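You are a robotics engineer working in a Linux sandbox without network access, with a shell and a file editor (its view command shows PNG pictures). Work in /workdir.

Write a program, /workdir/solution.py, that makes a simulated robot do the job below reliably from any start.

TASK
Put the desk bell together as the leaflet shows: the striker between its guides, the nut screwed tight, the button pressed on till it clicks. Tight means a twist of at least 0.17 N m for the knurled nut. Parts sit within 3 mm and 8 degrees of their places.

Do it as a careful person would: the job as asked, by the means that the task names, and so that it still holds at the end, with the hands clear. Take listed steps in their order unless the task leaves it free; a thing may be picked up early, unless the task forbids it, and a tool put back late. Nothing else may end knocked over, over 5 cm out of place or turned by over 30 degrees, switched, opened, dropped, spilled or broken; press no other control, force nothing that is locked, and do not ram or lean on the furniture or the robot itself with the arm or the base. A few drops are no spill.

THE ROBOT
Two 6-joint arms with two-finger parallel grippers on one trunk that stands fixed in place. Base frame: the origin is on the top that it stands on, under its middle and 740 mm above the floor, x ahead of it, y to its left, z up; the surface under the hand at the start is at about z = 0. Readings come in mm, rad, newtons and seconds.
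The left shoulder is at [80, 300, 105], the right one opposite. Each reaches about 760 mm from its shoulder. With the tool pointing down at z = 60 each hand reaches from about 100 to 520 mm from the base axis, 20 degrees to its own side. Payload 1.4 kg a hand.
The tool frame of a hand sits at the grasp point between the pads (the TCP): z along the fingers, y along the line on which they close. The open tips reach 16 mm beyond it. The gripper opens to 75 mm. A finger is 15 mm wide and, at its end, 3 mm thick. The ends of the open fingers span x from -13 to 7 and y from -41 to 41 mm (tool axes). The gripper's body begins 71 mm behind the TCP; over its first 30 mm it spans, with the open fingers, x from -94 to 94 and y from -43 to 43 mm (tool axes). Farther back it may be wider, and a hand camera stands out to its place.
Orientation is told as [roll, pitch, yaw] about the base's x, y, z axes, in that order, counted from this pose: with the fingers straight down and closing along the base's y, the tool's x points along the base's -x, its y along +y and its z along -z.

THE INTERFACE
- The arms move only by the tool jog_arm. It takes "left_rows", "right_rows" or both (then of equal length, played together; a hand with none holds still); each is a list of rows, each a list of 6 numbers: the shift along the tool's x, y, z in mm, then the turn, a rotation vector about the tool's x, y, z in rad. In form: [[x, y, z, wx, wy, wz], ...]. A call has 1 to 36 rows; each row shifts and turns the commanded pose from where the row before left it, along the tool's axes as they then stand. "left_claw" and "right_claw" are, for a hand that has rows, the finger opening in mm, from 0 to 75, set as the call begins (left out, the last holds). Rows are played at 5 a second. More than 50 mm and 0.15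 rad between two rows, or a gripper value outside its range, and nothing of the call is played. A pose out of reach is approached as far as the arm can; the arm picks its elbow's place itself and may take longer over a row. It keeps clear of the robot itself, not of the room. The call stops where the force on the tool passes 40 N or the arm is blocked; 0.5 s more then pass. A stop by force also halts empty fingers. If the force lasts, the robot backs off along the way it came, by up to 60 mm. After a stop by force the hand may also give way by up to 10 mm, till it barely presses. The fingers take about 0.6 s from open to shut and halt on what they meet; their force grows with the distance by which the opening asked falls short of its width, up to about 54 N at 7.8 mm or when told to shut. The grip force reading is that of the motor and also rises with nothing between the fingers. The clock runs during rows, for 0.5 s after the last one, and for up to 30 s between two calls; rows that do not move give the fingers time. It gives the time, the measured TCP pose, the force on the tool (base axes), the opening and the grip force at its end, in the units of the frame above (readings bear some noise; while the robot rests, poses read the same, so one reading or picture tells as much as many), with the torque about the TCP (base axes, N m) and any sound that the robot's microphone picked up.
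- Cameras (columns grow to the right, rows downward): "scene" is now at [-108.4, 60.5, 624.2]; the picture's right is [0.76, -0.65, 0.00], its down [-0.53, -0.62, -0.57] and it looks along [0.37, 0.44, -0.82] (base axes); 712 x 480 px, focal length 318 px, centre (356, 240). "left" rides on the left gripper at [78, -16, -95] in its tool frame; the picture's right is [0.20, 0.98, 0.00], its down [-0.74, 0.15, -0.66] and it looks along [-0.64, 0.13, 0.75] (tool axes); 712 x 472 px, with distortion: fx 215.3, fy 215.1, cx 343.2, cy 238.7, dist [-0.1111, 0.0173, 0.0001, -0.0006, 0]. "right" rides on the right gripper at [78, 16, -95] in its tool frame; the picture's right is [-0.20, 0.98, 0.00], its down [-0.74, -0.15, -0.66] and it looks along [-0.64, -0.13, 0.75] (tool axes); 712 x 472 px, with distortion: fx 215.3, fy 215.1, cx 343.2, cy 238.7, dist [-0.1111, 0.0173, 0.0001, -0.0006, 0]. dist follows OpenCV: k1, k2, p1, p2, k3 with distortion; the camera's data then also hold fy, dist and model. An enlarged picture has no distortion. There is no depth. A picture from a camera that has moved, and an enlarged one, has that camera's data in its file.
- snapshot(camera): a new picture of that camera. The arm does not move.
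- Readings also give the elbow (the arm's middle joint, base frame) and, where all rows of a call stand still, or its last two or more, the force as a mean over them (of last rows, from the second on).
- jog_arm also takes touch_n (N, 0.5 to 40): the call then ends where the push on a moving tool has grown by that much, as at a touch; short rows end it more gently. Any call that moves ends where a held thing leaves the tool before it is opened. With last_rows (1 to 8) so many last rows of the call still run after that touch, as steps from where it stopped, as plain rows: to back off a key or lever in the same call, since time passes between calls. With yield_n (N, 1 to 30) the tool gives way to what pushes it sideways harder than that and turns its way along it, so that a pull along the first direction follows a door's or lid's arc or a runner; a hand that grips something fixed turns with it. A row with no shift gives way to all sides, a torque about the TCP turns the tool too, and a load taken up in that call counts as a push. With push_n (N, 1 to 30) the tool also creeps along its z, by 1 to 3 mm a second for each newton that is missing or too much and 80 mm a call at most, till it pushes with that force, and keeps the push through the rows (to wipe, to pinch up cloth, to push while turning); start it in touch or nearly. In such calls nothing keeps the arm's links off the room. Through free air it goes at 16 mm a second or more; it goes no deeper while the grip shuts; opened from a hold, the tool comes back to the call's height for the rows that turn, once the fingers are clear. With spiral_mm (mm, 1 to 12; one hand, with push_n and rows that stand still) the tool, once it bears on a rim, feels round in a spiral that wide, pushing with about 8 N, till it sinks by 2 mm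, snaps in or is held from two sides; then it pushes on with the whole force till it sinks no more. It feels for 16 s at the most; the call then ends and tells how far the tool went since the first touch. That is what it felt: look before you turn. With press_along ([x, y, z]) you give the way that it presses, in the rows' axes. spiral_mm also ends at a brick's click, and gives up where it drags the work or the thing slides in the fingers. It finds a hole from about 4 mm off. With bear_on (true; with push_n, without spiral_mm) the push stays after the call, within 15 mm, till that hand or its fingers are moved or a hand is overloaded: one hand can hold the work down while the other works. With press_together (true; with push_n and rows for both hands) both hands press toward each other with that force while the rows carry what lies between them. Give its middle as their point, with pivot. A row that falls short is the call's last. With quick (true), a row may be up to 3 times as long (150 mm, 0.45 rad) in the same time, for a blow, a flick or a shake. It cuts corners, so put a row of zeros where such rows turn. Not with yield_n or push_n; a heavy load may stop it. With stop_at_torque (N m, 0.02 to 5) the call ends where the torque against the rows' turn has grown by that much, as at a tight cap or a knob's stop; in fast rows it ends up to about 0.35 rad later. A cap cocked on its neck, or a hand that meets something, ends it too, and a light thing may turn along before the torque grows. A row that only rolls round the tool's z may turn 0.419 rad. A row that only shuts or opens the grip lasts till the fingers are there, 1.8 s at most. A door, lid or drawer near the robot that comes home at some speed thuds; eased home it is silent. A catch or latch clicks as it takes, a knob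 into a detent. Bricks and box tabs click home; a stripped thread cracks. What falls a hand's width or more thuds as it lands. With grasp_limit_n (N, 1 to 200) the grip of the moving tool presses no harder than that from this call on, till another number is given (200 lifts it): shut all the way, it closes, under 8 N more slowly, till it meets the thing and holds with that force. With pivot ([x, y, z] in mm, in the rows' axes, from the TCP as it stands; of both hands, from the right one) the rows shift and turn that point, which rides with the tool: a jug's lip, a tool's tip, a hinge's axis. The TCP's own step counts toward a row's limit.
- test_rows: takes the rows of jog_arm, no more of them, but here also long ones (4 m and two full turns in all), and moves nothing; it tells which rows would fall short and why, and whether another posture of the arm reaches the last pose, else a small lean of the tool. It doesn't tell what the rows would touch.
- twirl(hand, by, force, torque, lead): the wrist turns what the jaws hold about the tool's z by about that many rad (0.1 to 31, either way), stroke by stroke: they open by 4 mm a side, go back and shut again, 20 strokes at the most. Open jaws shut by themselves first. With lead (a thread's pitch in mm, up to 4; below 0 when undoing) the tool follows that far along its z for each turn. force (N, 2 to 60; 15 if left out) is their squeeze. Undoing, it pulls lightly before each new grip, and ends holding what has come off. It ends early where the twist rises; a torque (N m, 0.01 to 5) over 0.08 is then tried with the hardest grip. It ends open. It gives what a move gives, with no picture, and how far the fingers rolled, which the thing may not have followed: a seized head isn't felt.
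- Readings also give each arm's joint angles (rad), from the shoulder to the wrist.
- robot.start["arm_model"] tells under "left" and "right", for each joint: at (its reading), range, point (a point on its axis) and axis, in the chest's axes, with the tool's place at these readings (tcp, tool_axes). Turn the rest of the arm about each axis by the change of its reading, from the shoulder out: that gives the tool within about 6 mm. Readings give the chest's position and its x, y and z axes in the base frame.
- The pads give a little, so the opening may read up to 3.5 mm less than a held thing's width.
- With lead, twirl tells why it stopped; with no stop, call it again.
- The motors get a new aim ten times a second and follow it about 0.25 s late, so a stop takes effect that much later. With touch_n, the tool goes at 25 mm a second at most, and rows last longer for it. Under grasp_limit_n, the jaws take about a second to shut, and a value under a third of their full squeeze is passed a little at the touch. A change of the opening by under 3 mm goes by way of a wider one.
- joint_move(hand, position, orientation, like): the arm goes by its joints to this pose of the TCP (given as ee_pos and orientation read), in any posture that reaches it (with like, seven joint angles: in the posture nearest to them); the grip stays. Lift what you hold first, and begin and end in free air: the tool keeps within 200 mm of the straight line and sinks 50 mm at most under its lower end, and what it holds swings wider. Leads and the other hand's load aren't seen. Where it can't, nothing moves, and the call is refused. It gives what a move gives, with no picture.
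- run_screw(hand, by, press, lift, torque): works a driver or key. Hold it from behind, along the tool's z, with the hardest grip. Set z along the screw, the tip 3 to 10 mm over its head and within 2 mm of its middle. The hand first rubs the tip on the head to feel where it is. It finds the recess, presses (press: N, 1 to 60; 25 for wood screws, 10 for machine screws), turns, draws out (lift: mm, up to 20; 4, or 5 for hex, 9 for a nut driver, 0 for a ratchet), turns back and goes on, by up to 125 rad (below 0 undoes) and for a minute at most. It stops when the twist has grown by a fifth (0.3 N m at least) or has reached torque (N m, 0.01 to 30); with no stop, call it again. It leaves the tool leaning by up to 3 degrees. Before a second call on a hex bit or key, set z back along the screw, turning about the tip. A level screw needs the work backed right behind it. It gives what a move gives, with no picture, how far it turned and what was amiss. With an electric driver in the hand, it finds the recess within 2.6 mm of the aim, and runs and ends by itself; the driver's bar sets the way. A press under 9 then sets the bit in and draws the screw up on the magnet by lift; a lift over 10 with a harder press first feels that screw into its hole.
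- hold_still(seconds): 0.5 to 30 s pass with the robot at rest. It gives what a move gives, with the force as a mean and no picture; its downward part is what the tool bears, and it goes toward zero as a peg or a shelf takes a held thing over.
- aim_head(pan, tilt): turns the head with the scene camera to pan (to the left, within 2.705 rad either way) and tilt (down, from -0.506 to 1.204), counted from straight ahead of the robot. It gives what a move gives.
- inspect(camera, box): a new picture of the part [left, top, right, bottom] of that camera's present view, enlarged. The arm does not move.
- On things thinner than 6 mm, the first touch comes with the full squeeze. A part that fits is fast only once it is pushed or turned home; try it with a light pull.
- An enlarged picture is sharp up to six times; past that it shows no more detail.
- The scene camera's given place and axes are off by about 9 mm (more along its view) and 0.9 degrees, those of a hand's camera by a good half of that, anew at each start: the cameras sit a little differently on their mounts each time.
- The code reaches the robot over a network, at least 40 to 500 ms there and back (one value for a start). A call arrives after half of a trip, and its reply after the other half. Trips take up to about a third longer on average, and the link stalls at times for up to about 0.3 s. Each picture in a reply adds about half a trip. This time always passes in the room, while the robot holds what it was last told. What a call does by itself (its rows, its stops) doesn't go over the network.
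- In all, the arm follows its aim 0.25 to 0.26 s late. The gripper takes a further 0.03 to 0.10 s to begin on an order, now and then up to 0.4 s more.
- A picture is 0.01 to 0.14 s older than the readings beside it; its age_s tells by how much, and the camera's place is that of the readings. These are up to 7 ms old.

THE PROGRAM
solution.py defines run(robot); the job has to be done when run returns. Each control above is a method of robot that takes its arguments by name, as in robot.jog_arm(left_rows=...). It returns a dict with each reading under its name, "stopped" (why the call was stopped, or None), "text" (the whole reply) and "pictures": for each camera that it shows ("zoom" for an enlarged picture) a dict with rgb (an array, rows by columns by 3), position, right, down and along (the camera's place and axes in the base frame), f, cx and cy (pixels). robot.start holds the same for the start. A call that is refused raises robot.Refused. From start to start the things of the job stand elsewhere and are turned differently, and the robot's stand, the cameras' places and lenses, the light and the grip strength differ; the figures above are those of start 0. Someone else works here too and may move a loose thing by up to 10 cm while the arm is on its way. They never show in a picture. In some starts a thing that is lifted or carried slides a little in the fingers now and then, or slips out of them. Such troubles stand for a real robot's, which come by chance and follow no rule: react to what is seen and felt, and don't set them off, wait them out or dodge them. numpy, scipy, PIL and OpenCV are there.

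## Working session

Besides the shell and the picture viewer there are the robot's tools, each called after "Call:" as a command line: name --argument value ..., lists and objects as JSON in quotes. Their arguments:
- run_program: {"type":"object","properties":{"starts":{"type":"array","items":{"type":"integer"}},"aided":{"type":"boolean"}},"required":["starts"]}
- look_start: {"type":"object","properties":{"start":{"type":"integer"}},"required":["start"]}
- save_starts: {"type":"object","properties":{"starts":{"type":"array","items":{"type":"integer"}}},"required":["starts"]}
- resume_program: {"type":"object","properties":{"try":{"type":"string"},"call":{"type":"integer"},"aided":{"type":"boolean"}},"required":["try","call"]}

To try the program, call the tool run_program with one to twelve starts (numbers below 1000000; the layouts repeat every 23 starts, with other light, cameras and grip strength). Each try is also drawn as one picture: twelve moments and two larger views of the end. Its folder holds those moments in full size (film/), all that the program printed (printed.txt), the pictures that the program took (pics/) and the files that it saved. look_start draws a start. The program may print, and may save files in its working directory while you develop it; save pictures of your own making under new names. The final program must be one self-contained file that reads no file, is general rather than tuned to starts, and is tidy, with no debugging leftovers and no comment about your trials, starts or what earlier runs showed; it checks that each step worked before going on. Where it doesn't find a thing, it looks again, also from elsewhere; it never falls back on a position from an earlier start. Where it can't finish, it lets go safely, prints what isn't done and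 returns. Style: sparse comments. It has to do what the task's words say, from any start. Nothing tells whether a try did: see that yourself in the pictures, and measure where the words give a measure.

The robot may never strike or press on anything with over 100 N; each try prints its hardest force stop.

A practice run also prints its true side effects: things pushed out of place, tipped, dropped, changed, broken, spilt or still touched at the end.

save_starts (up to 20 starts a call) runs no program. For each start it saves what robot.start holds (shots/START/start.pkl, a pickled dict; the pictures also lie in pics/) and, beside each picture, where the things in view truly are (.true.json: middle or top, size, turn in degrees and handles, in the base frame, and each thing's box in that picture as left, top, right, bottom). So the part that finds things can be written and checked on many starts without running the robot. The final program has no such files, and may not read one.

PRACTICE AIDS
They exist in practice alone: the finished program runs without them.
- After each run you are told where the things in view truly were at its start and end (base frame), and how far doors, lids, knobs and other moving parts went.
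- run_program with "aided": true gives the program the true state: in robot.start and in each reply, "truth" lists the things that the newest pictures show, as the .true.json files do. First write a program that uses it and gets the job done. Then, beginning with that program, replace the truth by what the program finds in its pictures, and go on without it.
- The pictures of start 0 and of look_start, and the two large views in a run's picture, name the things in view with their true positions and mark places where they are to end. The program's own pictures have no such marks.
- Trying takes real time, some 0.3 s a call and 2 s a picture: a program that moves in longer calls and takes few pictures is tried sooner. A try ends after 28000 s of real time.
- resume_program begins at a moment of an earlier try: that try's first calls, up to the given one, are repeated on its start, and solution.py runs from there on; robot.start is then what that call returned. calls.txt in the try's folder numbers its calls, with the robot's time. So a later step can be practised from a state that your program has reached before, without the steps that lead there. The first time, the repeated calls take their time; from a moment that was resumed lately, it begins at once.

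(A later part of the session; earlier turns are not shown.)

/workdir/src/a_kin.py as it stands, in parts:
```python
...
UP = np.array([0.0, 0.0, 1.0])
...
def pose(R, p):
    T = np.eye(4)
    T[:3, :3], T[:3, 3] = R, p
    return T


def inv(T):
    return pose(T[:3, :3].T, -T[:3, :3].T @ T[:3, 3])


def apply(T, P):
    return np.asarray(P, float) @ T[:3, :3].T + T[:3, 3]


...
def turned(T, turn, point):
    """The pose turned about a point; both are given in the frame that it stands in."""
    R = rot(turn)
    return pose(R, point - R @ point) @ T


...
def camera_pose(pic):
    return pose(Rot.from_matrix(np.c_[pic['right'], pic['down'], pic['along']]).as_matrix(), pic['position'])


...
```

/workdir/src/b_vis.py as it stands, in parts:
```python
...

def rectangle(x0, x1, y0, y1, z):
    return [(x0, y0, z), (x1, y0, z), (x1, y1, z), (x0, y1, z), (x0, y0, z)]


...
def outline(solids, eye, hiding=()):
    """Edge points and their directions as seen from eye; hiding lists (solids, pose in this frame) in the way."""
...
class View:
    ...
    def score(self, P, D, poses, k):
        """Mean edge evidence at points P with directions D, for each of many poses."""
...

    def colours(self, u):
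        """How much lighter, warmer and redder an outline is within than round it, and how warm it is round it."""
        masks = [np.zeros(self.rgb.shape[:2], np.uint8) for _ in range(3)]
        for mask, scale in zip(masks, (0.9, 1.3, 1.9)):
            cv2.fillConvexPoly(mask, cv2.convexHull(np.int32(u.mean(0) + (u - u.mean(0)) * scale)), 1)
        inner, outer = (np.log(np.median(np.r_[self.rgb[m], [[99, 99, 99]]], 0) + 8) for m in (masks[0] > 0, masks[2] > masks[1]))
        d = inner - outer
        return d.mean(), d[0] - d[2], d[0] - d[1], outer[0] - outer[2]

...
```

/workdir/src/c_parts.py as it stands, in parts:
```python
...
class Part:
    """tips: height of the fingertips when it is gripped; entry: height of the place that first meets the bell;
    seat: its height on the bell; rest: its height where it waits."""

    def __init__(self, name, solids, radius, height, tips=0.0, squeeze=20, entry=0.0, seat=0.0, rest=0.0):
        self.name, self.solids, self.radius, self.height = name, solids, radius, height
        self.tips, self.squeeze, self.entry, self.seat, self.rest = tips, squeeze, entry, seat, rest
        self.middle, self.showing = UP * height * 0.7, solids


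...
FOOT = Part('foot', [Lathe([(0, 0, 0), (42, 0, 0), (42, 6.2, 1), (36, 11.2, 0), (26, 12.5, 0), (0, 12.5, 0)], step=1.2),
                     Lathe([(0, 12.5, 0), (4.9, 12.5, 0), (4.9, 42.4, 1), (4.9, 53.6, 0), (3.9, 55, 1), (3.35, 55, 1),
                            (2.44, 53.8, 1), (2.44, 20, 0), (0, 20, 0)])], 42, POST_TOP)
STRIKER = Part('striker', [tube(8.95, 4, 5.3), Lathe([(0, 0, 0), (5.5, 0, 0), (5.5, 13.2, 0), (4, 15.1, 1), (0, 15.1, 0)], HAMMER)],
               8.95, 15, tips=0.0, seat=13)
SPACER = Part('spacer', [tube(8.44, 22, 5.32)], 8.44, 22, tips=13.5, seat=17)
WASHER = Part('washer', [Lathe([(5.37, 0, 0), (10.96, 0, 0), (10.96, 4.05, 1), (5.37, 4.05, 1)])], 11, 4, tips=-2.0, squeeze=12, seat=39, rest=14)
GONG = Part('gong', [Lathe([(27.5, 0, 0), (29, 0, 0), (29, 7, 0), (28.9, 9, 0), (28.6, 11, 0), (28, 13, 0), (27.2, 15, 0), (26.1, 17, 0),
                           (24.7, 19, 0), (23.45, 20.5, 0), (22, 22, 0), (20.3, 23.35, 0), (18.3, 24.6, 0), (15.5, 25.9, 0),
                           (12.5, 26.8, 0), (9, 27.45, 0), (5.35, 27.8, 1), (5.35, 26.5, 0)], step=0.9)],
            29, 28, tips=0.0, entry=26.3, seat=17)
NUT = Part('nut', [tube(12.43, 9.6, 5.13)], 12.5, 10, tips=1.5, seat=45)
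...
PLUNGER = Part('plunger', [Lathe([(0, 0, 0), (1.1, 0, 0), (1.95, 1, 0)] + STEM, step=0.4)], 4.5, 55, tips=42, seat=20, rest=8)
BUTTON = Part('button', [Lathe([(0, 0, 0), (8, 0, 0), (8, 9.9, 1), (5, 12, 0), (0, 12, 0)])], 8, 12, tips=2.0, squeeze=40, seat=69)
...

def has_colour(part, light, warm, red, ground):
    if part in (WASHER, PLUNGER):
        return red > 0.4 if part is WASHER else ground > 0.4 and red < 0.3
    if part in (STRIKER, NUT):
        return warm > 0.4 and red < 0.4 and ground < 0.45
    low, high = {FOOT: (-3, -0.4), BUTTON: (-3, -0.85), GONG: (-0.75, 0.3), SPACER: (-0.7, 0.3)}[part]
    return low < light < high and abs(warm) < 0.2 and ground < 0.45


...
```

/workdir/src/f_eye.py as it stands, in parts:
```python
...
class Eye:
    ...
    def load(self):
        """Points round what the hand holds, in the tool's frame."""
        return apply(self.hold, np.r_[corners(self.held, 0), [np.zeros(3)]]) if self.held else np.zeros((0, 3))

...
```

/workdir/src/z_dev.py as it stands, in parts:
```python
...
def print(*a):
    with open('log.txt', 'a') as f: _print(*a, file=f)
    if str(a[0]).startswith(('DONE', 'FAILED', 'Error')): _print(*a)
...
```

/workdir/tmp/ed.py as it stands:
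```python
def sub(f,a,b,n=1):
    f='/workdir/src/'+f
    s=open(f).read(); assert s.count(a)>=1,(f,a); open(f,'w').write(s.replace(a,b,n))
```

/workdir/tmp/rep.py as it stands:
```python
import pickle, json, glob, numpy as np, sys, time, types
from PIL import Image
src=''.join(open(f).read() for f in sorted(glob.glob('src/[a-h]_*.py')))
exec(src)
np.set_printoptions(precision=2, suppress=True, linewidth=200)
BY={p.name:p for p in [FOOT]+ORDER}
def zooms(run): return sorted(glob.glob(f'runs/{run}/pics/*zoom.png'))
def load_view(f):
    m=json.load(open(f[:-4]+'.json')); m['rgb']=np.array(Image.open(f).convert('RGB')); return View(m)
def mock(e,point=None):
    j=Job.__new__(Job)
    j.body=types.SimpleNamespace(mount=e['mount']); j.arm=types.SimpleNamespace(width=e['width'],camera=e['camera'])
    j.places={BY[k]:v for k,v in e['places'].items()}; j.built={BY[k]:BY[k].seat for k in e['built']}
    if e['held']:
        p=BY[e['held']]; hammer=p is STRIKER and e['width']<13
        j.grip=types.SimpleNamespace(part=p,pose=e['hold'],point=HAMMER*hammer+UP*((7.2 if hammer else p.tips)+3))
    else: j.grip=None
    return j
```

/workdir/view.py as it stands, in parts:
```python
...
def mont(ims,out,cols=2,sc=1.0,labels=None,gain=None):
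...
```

```bash
cd /workdir && grep -n "" runs/054_start251/calls.txt | awk '$2>143' | cut -d: -f2 | tr '\n' ';' | cut -c1-900; ls runs/054_start251/pics | grep png | sed -n '40,75p' | tr '\n' ' '; ls runs/054_start251/film; cat view.py | head -30
```

```text
119 145.0 s jog_arm;120 145.8 s joint_move;121 147.2 s jog_arm;122 147.3 s inspect;123 148.5 s jog_arm;124 149.4 s joint_move;125 149.5 s inspect;126 149.7 s inspect;127 150.1 s inspect;128 150.4 s inspect;129 150.7 s inspect;130 150.8 s inspect;131 151.2 s inspect;132 151.5 s inspect;133 151.7 s inspect;134 152.1 s inspect;135 154.9 s jog_arm;136 155.7 s joint_move;137 161.6 s jog_arm;138 162.4 s joint_move;139 163.8 s jog_arm;140 164.6 s joint_move;141 165.7 s aim_head;142 165.8 s snapshot;143 168.2 s inspect;144 168.4 s inspect;145 168.8 s inspect;146 169.1 s inspect;147 169.5 s inspect;148 169.8 s inspect;149 170.0 s inspect;150 170.3 s inspect;151 170.6 s inspect;152 170.9 s inspect;153 171.3 s inspect;154 171.6 s inspect;155 171.9 s inspect;156 172.1 s inspect;157 172.4 s inspect;158 172.8 s inspect;159 173.1 s inspect;160 173.4 s inspect;161 173.7 s inspect;162 173.8 s inspect;163
059_zoom.png 061_zoom.png 062_zoom.png 063_zoom.png 064_zoom.png 065_zoom.png 066_zoom.png 067_zoom.png 071_zoom.png 075_zoom.png 078_zoom.png 082_zoom.png 087_zoom.png 091_zoom.png 094_zoom.png 098_zoom.png 107_zoom.png 110_zoom.png 113_zoom.png 118_zoom.png 122_zoom.png 136_zoom.png 144_zoom.png 147_zoom.png 148_zoom.png 149_zoom.png 150_zoom.png 152_zoom.png 153_zoom.png 154_zoom.png 155_zoom.png 156_zoom.png 157_zoom.png 166_scene.png 167_zoom.png 168_zoom.png 00_0s.png
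01_12s.png
02_25s.png
03_42s.png
04_58s.png
05_79s.png
06_97s.png
07_121s.png
08_143s.png
09_166s.png
10_196s.png
11_228s.png
import pickle,sys,cv2,numpy as np
def mont(ims,out,cols=2,sc=1.0,labels=None,gain=None):
    o=[]
    for k,im in enumerate(ims):
        im=np.ascontiguousarray(im[...,::-1]) if im.ndim==3 else cv2.cvtColor(im,cv2.COLOR_GRAY2BGR)
        if gain: im=(255*np.clip(im/255.*gain,0,1)**0.75).astype(np.uint8)
        im=cv2.resize(im,None,fx=sc,fy=sc,interpolation=cv2.INTER_AREA if sc<1 else cv2.INTER_CUBIC)
        if labels: cv2.putText(im,str(labels[k]),(3,12),0,0.45,(0,255,255),1)
        o.append(im)
    h=max(i.shape[0] for i in o);w=max(i.shape[1] for i in o)
    M=np.zeros(((len(o)+cols-1)//cols*h,cols*w,3),np.uint8)
    for k,i in enumerate(o): M[k//cols*h:k//cols*h+i.shape[0],k%cols*w:k%cols*w+i.shape[1]]=i
    cv2.imwrite(out,M)
```

View /workdir/runs/054_start251/film.png

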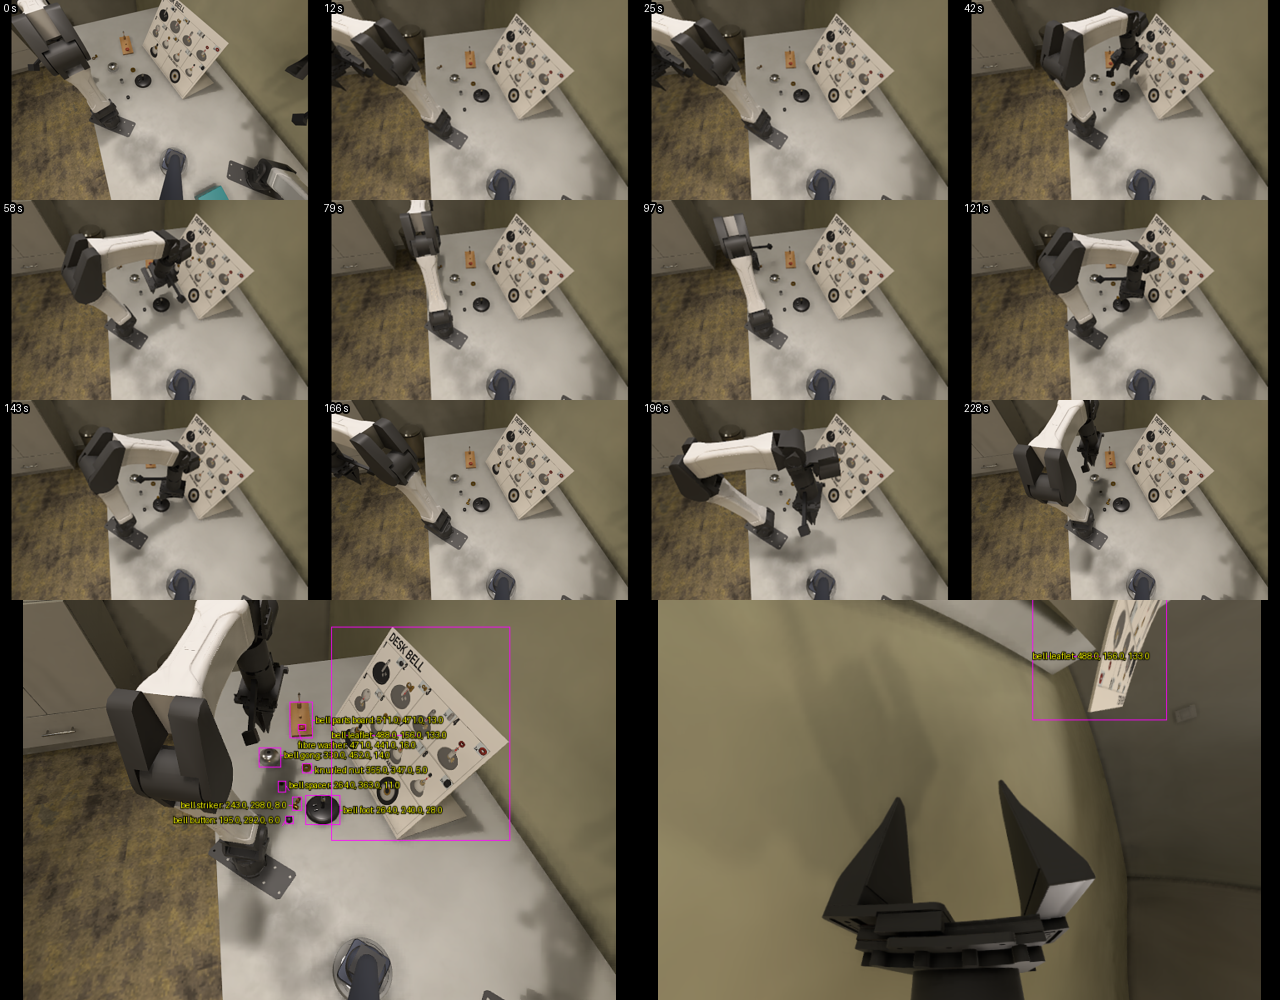

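```bash
cd /workdir && cat > tmp/crop.py <<'E'
exec(open('tmp/rep.py').read())
from view import mont
run=sys.argv[1]; p=np.array(eval(sys.argv[2]),float); first=int(sys.argv[3]); out=[];lab=[]
for f in zooms(run):
    if int(f.split('/')[-1][:3])<first: continue
    m=json.load(open(f[:-4]+'.json')); C=camera_pose(m); X=apply(inv(C),p)
    if X[2]<10: continue
    u=np.array([m['cx'],m['cy']])+m['f']*X[:2]/X[2]; im=np.array(Image.open(f).convert('RGB'))
    if (u>0).all() and u[0]<im.shape[1] and u[1]<im.shape[0]:
        r=int(55*m['f']/X[2]); im=cv2.copyMakeBorder(im,r,r,r,r,0)[int(u[1]):int(u[1])+2*r,int(u[0]):int(u[0])+2*r]
        out.append(cv2.resize(im,(400,400),interpolation=cv2.INTER_CUBIC)); lab.append(f.split('/')[-1])
print(lab); mont(out[:12],'tmp/ov.png',4,1,lab[:12],1.3)
E
./py tmp/crop.py 054_start251 243,298,8 136
```

```text
['148_zoom.png', '149_zoom.png', '152_zoom.png', '153_zoom.png', '154_zoom.png', '175_zoom.png', '176_zoom.png', '181_zoom.png', '182_zoom.png', '199_zoom.png', '201_zoom.png', '202_zoom.png', '206_zoom.png', '211_zoom.png', '214_zoom.png', '215_zoom.png', '226_zoom.png', '229_zoom.png', '236_zoom.png', '237_zoom.png', '239_zoom.png', '244_zoom.png', '247_zoom.png', '248_zoom.png', '256_zoom.png', '257_zoom.png', '260_zoom.png', '265_zoom.png']
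```

View /workdir/tmp/ov.png

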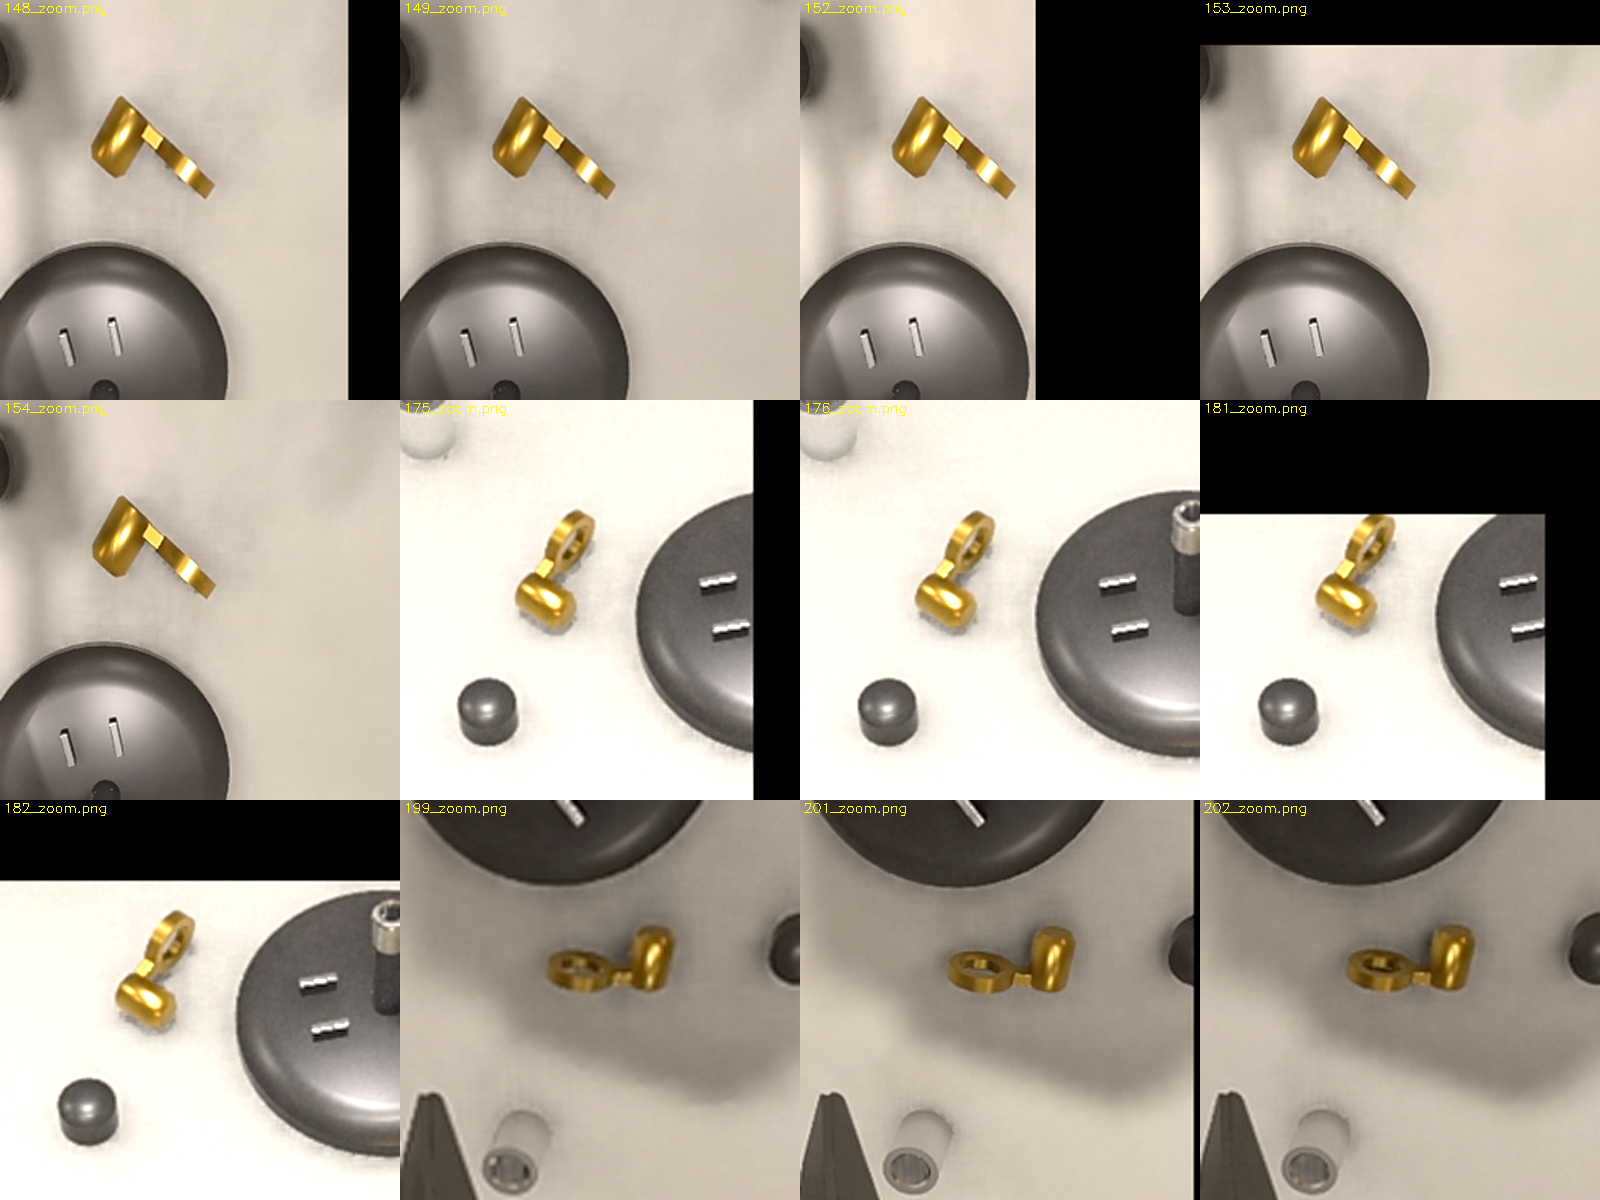

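```bash
cd /workdir && rm -rf tmp/src_bak3 && cp -r src tmp/src_bak3 && cat > tmp/e4.py <<'E'
from ed import sub
# vision
sub('b_vis.py','''def rectangle(''','''class Posed:
    """A solid at another pose."""

    def __init__(self, solid, T):
        self.solid, self.T, self.back = solid, T, np.float32(inv(T))

    def edges(self, eye):
        P, D = self.solid.edges(apply(self.back, eye))
        return apply(self.T, P), D @ self.T[:3, :3].T

    def holds(self, X):
        return self.solid.holds(X @ self.back[:3, :3].T + self.back[:3, 3])


def rectangle(''')
sub('b_vis.py','''    def colours(self, u):''','''    def swivel(self, solids, T, point):
        """The pose turned about its upright through a point until it best meets the picture's edges."""
        turns = np.array([T @ turned(np.eye(4), a * UP, point) for a in np.arange(-20, 21) * 0.015])
        return turns[self.score(*outline(solids, inv(T)[:3, 3]), turns, 3).argmax()]

    def colours(self, u):''')
# parts
sub('c_parts.py','''    seat: its height on the bell; rest: its height where it waits."""

    def __init__(self, name, solids, radius, height, tips=0.0, squeeze=20, entry=0.0, seat=0.0, rest=0.0):
        self.name, self.solids, self.radius, self.height = name, solids, radius, height
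        self.tips, self.squeeze, self.entry, self.seat, self.rest = tips, squeeze, entry, seat, rest
        self.middle, self.showing = UP * height * 0.7, solids
''','''    seat: its height on the bell; rest: its height where it waits; reach: its extent, where it isn't round."""

    def __init__(self, name, solids, radius, height, tips=0.0, squeeze=20, entry=0.0, seat=0.0, rest=0.0, reach=None):
        self.name, self.solids, self.radius, self.height = name, solids, radius, height
        self.tips, self.squeeze, self.entry, self.seat, self.rest = tips, squeeze, entry, seat, rest
        self.round, self.reach = reach is None, reach or radius
        self.middle, self.showing, self.whole = UP * height * 0.7, solids, self


class Fallen(Part):
    """A part as it may lie after a fall: turned about x and then y, with the place to grip it, along y, at that height."""

    def __init__(self, part, turn, grasp, level, radius, height, tips, reach=None):
        R = Rot.from_euler('yzy', turn, degrees=True).as_matrix()
        self.pose = pose(R, UP * level - R @ grasp)
        super().__init__(part.name, [Posed(s, self.pose) for s in part.solids], radius, height, tips, part.squeeze, reach=reach)
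        self.whole, self.middle = part, UP * level
''')
sub('c_parts.py',"8.95, 15, tips=0.0, seat=13)","8.95, 15, tips=0.0, seat=13, reach=24)")
sub('c_parts.py','''

def has_colour(part, light, warm, red, ground):
''','''PEGS = {WASHER: Part('peg', [], 7, 26), PLUNGER: Part('socket', [], 7, 26)}
FALLS = {FOOT: [FOOT], GONG: [GONG], WASHER: [Fallen(WASHER, (0, 0, 0), 2 * UP, 2, 11, 4, 0)],
         SPACER: [SPACER, Fallen(SPACER, (0, 0, 90), 11 * UP, 8.44, 8.44, 17, 3, 14)],
         NUT: [NUT, Fallen(NUT, (0, 0, 90), 4.8 * UP, 12.43, 12.5, 25, 8, 14)],
         PLUNGER: [PLUNGER, Fallen(PLUNGER, (0, 0, 86.3), 44.5 * UP, 4.8, 4.5, 9, 0, 45)],
         BUTTON: [BUTTON, Fallen(BUTTON, (0, 0, 90), 5 * UP, 8, 8, 16, 3.5, 11), Fallen(BUTTON, (0, 0, 180), 5 * UP, 7, 8, 12, 3)],
         STRIKER: [STRIKER, *(Fallen(STRIKER, (0, s * 78.8, 90), (7.15, 0, 3), 7.55, 16, 18, 1.5, 20) for s in (-1, 1)),
                   Fallen(STRIKER, (26, 90, 180), (7.15, 0, 6.6), 4.7, 17.3, 18, 0, 20)]}


def has_colour(part, light, warm, red, ground):
    if part.whole is PLUNGER and part is not PLUNGER:
        return True
    part = part.whole
''')
E
./py tmp/e4.py; cat > tmp/f1.py <<'E'
exec(open('tmp/rep.py').read())
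for p,ways in FALLS.items():
    for w in ways:
        if w.whole is w: continue
        P=np.concatenate([s.edges(np.array(e,float))[0] for s in w.solids for e in ((900,0,5),(0,900,5),(1,0,900))])
        i,j=P[:,1].argmin(),P[:,1].argmax()
        print(p.name,'min',P.min(0),'max',P.max(0),'up',w.pose[:3,2],'contacts',P[i],P[j],[round(s.edges(np.array([900,0,5.]))[0][:,2].min(),2) for s in w.solids])
E
./py tmp/f1.py; grep -n "STRIKER" src/[d-h]_*.py | cut -c1-190
```

```text
washer min [-10.96 -10.96   0.  ] max [10.96 10.96  4.05] up [0. 0. 1.] contacts [ -0.01 -10.96   4.05] [ 0.13 10.96  4.05] [np.float64(0.0)]
spacer min [-11.    -8.44   0.  ] max [11.    8.44 16.88] up [1. 0. 0.] contacts [-10.75  -8.44   8.52] [-10.75   8.44   8.52] [np.float64(0.0)]
nut min [ -4.8  -12.43   0.  ] max [ 4.8  12.43 24.86] up [1. 0. 0.] contacts [  4.8  -12.43  12.56] [-4.8  12.43 12.51] [np.float64(0.0)]
plunger min [-44.48  -4.5    0.02] max [10.55  4.5   9.59] up [1.   0.   0.06] contacts [-4.29 -4.5   4.54] [-4.29  4.5   4.54] [np.float64(0.02)]
button min [-5. -8.  0.] max [ 7.  8. 16.] up [1. 0. 0.] contacts [-4.75 -8.    8.07] [-4.75  8.    8.07] [np.float64(0.0)]
button min [-8. -8.  0.] max [ 8.  8. 12.] up [ 0.  0. -1.] contacts [ 0.07 -8.   11.75] [ 0.07  8.   11.75] [np.float64(0.0)]
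striker min [ -3.   -15.9   -0.01] max [12.1  15.96 17.89] up [1. 0. 0.] contacts [ -2.75 -15.9    5.59] [ 1.   15.96  8.88] [np.float64(-0.01), np.float64(-0.0)]
striker min [ -3.   -15.96  -0.01] max [12.1  15.9  17.89] up [1. 0. 0.] contacts [ -2.75 -15.96   9.1 ] [-2.75 15.9   5.59] [np.float64(-0.01), np.float64(-0.01)]
striker min [ -8.95 -17.36  -0.05] max [ 8.95 17.36 17.69] up [ 0.    0.44 -0.9 ] contacts [ -0.21 -17.36   3.58] [-0.12 17.36  5.83] [np.float64(-0.02), np.float64(-0.05)]
src/e_plan.py:31:        self.thin = part is STRIKER and not hammer
src/e_plan.py:38:    ways = list(itertools.product(TILTS, (0, -0.2, 0.2) if part in (STRIKER, SPACER, NUT, BUTTON) else (0,)))
src/e_plan.py:39:    if part is STRIKER:
src/e_plan.py:95:                for radius, top in {FOOT: ((42, 13), (29, 45), (12, 78)), STRIKER: ((24, 15),)}.get(part, ((part.radius, part.height),)):
src/f_eye.py:4:    x1 = 24 if part is STRIKER else part.radius
src/f_eye.py:84:        turns = (0,) if part is not STRIKER or doubt < 5 else (-0.2, -0.1, 0, 0.1, 0.2)
src/f_eye.py:88:        T, share = view.find(solids, guesses, doubt, hiding, lean=lean, spin=0.1 if part is STRIKER else 1e-3,
src/f_eye.py:100:            self.places[part] = upright(body.x[27:], yaw_of(arm.camera @ T) if part is STRIKER else yaw_of(W))
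src/f_eye.py:155:        freedom = dict(hiding=hiding, lean=0.02 + 0.06 * wide, spin=0.05 if part is STRIKER else 1e-3)
src/f_eye.py:159:        if part is STRIKER:
src/f_eye.py:189:        T, share = view.find(part.solids, [F @ upright(UP * z) for z in heights], 1.5, hiding, lean=0.02, spin=0.05 if part is STRIKER else 1e-3)
src/f_eye.py:190:        eye, mark = inv(F)[:3, 3], part.middle * UP if part is not STRIKER else 4 * UP
src/g_scout.py:59:        for T in view.seek(solids[:1] if part is STRIKER else solids, guesses, span, best=5, k=2, least=0.08):
src/g_scout.py:61:            if part is STRIKER:
src/g_scout.py:66:            T, share = view.refine(solids, T, lean=0.02, spin=0.1 if part is STRIKER else 1e-3, reaches=(4, 3, 2, 2))
src/h_job.py:75:        return grip.fits and self.room.stance(self.on_bell(part.seat), grip.level, rise, part is not STRIKER, 1.4, [FOOT, part])
src/h_job.py:79:        return self.room.stance(W, grip, 28, grip.part is not STRIKER, skip=[grip.part, FOOT] if on_bell else [grip.part])
src/h_job.py:88:            put = self.room.stances(W, grip, 28, grip.part is not STRIKER) and then(grip)
src/h_job.py:113:            for yaw in np.arange(18) * PI / 9 if part is STRIKER else [0]:
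src/h_job.py:121:        options = [g for g in grips(part) if self.room.stances(self.places[part], g, 28, part is not STRIKER)]
src/h_job.py:218:                arm.centre(point, target, 0.35, self.over(meet, turn)[:3, :3] if part is STRIKER else None)
src/h_job.py:251:            if part is STRIKER:
src/h_job.py:289:        return abs(height - self.built[part]) < (5 if part in (NUT, BUTTON) else 2.5) and (part is not STRIKER or abs(turn) < 0.14)
```

```bash
cd /workdir && ls && wc -l src/*.py && cat mk.sh && cat src/c_parts.py
```

```text
an1.py
an2.py
an3.py
arm0.py
cal0.py
cal1.py
dev.py
exp.py
geo.py
geo2.py
geo3.py
geo4.py
kin.py
lib.py
mk.sh
mont.py
ov.py
pics
py
runs
shots
solution.py
src
start0
summ.py
tab.py
tmp
view.py
vis.py
   154 src/a_kin.py
   237 src/b_vis.py
    96 src/c_parts.py
   274 src/d_body.py
   163 src/e_plan.py
   195 src/f_eye.py
   114 src/g_scout.py
   445 src/h_job.py
     7 src/t1.py
    16 src/t10.py
    19 src/t11.py
    24 src/t12.py
    48 src/t2.py
    53 src/t3.py
    24 src/t4.py
    23 src/t5.py
    46 src/t6.py
    26 src/t7.py
    31 src/t8.py
    10 src/t9.py
    71 src/z_dev.py
  2076 total
cd /workdir/src; cat [a-h]_*.py z_dev.py > ../solution.py
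if [ -n "$2" ]; then echo "CP = '$(cat ../runs/$2/cp_$3.txt)'" >> ../solution.py; grep "checkpoint $3" ../runs/$2/*.txt -h; fi
cat $1 >> ../solution.py; python -c "import ast;ast.parse(open('../solution.py').read())"


# Shapes in mm, each standing on z = 0 with its axis along z.

def tube(radius, height, bore, lift=0.0):
    return Lathe([(bore + 0.85, 0, 0), (radius, 0, 0), (radius, height, 1), (bore + 0.85, height, 1),
                  (bore, height - 0.85, 1), (bore, 0.85, 0)], UP * lift)


def fingers(width, margin=0.4):
    def holds(X):
        x, y, up = X[..., 0], abs(X[..., 1]) - width / 2, 15.7 - X[..., 2]
        return np.min([up, y - 0.1, np.maximum(2.7 + 0.178 * up, 0.415 * up - 3.8) - y, 6.7 - x, 0.8 * x + 4.4 + 0.62 * up], 0) > -margin

    corners = [(-29.4, 0.1, -15), (-5.5, 0.1, 15.6), (6.1, 0.1, 15.74), (6.7, 2.76, 15.8), (6.7, 7.72, -12), (6.7, 18.53, -38)]
    return [Wire([[(x, s * (width / 2 + y), z) for x, y, z in corners] for s in (-1, 1)], holds, step=0.7)]


class Part:
    """tips: height of the fingertips when it is gripped; entry: height of the place that first meets the bell;
    seat: its height on the bell; rest: its height where it waits; reach: its extent, where it isn't round."""

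    def __init__(self, name, solids, radius, height, tips=0.0, squeeze=20, entry=0.0, seat=0.0, rest=0.0, reach=None):
        self.name, self.solids, self.radius, self.height = name, solids, radius, height
        self.tips, self.squeeze, self.entry, self.seat, self.rest = tips, squeeze, entry, seat, rest
        self.round, self.reach = reach is None, reach or radius
        self.middle, self.showing, self.whole = UP * height * 0.7, solids, self


class Fallen(Part):
    """A part as it may lie after a fall: turned about x and then y, with the place to grip it, along y, at that height."""

    def __init__(self, part, turn, grasp, level, radius, height, tips, reach=None):
        R = Rot.from_euler('yzy', turn, degrees=True).as_matrix()
        self.pose = pose(R, UP * level - R @ grasp)
        super().__init__(part.name, [Posed(s, self.pose) for s in part.solids], radius, height, tips, part.squeeze, reach=reach)
        self.whole, self.middle = part, UP * level


POST_TOP = 55.0
HAMMER = np.array([17.75, 0, 0])
TIP = np.array([0, 0, 15.8])

GUIDES = Wire([rectangle(12.9, 23.1, s * 6.36, s * 8.93, 18.2) for s in (-1, 1)])
FOOT = Part('foot', [Lathe([(0, 0, 0), (42, 0, 0), (42, 6.2, 1), (36, 11.2, 0), (26, 12.5, 0), (0, 12.5, 0)], step=1.2),
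                     Lathe([(0, 12.5, 0), (4.9, 12.5, 0), (4.9, 42.4, 1), (4.9, 53.6, 0), (3.9, 55, 1), (3.35, 55, 1),
                            (2.44, 53.8, 1), (2.44, 20, 0), (0, 20, 0)])], 42, POST_TOP)
STRIKER = Part('striker', [tube(8.95, 4, 5.3), Lathe([(0, 0, 0), (5.5, 0, 0), (5.5, 13.2, 0), (4, 15.1, 1), (0, 15.1, 0)], HAMMER)],
               8.95, 15, tips=0.0, seat=13, reach=24)
SPACER = Part('spacer', [tube(8.44, 22, 5.32)], 8.44, 22, tips=13.5, seat=17)
WASHER = Part('washer', [Lathe([(5.37, 0, 0), (10.96, 0, 0), (10.96, 4.05, 1), (5.37, 4.05, 1)])], 11, 4, tips=-2.0, squeeze=12, seat=39, rest=14)
GONG = Part('gong', [Lathe([(27.5, 0, 0), (29, 0, 0), (29, 7, 0), (28.9, 9, 0), (28.6, 11, 0), (28, 13, 0), (27.2, 15, 0), (26.1, 17, 0),
                           (24.7, 19, 0), (23.45, 20.5, 0), (22, 22, 0), (20.3, 23.35, 0), (18.3, 24.6, 0), (15.5, 25.9, 0),
                           (12.5, 26.8, 0), (9, 27.45, 0), (5.35, 27.8, 1), (5.35, 26.5, 0)], step=0.9)],
            29, 28, tips=0.0, entry=26.3, seat=17)
NUT = Part('nut', [tube(12.43, 9.6, 5.13)], 12.5, 10, tips=1.5, seat=45)
STEM = [(1.95, 40, 0), (4.5, 40, 0), (4.5, 49.1, 1), (2, 49.1, 0), (2, 54.2, 0), (1.15, 55, 1), (0, 55, 0)]
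PLUNGER = Part('plunger', [Lathe([(0, 0, 0), (1.1, 0, 0), (1.95, 1, 0)] + STEM, step=0.4)], 4.5, 55, tips=42, seat=20, rest=8)
BUTTON = Part('button', [Lathe([(0, 0, 0), (8, 0, 0), (8, 9.9, 1), (5, 12, 0), (0, 12, 0)])], 8, 12, tips=2.0, squeeze=40, seat=69)
ORDER = [STRIKER, SPACER, WASHER, GONG, NUT, PLUNGER, BUTTON]
STRIKER.middle = np.array([6.0, 0, 4])
PLUNGER.showing = [Lathe([(0, 19, 0), (1.95, 19, 0)] + STEM, step=0.4)]
SOCKET = Lathe([(0, 0, 0), (6.5, 0, 0), (6.5, 18, 1), (3.2, 18, 1), (3.2, 10, 0), (0, 10, 0)])
PEGS = {WASHER: Part('peg', [], 7, 26), PLUNGER: Part('socket', [], 7, 26)}
FALLS = {FOOT: [FOOT], GONG: [GONG], WASHER: [Fallen(WASHER, (0, 0, 0), 2 * UP, 2, 11, 4, 0)],
         SPACER: [SPACER, Fallen(SPACER, (0, 0, 90), 11 * UP, 8.44, 8.44, 17, 3, 14)],
         NUT: [NUT, Fallen(NUT, (0, 0, 90), 4.8 * UP, 12.43, 12.5, 25, 8, 14)],
         PLUNGER: [PLUNGER, Fallen(PLUNGER, (0, 0, 86.3), 44.5 * UP, 4.8, 4.5, 9, 0, 45)],
         BUTTON: [BUTTON, Fallen(BUTTON, (0, 0, 90), 5 * UP, 8, 8, 16, 3.5, 11), Fallen(BUTTON, (0, 0, 180), 5 * UP, 7, 8, 12, 3)],
         STRIKER: [STRIKER, *(Fallen(STRIKER, (0, s * 78.8, 90), (7.15, 0, 3), 7.55, 16, 18, 1.5, 20) for s in (-1, 1)),
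                   Fallen(STRIKER, (26, 90, 180), (7.15, 0, 6.6), 4.7, 17.3, 18, 0, 20)]}


def has_colour(part, light, warm, red, ground):
    if part.whole is PLUNGER and part is not PLUNGER:
        return True
    part = part.whole
    if part in (WASHER, PLUNGER):
        return red > 0.4 if part is WASHER else ground > 0.4 and red < 0.3
    if part in (STRIKER, NUT):
        return warm > 0.4 and red < 0.4 and ground < 0.45
    low, high = {FOOT: (-3, -0.4), BUTTON: (-3, -0.85), GONG: (-0.75, 0.3), SPACER: (-0.7, 0.3)}[part]
    return low < light < high and abs(warm) < 0.2 and ground < 0.45


def leaflet():
    turn = np.arange(13) * PI / 6
    runs = [rectangle(-210, 210, 0, 306, 0)] + [[(-201, s, 0), (201, s, 0)] for s in (96.5, 185.5, 273.5)]
    runs += [[(x, s, 0), (x, 273.5, 0)] for x, s in ((-100.5, 96.5), (0, 8.5), (100.5, 96.5))]
    runs += [np.c_[100 + 35 * np.cos(turn), 46.5 + 35 * np.sin(turn), 0 * turn]]
    runs = [apply(pose(rot([PI / 3, 0, 0]), LEAFLET_EDGE), run) for run in runs]
    return Wire([runs[0], runs[-1]], step=16), Wire(runs[1:-1], step=8)


LEAFLET_EDGE = np.array([0, -96.5, 0])
LEAFLET = leaflet()
```

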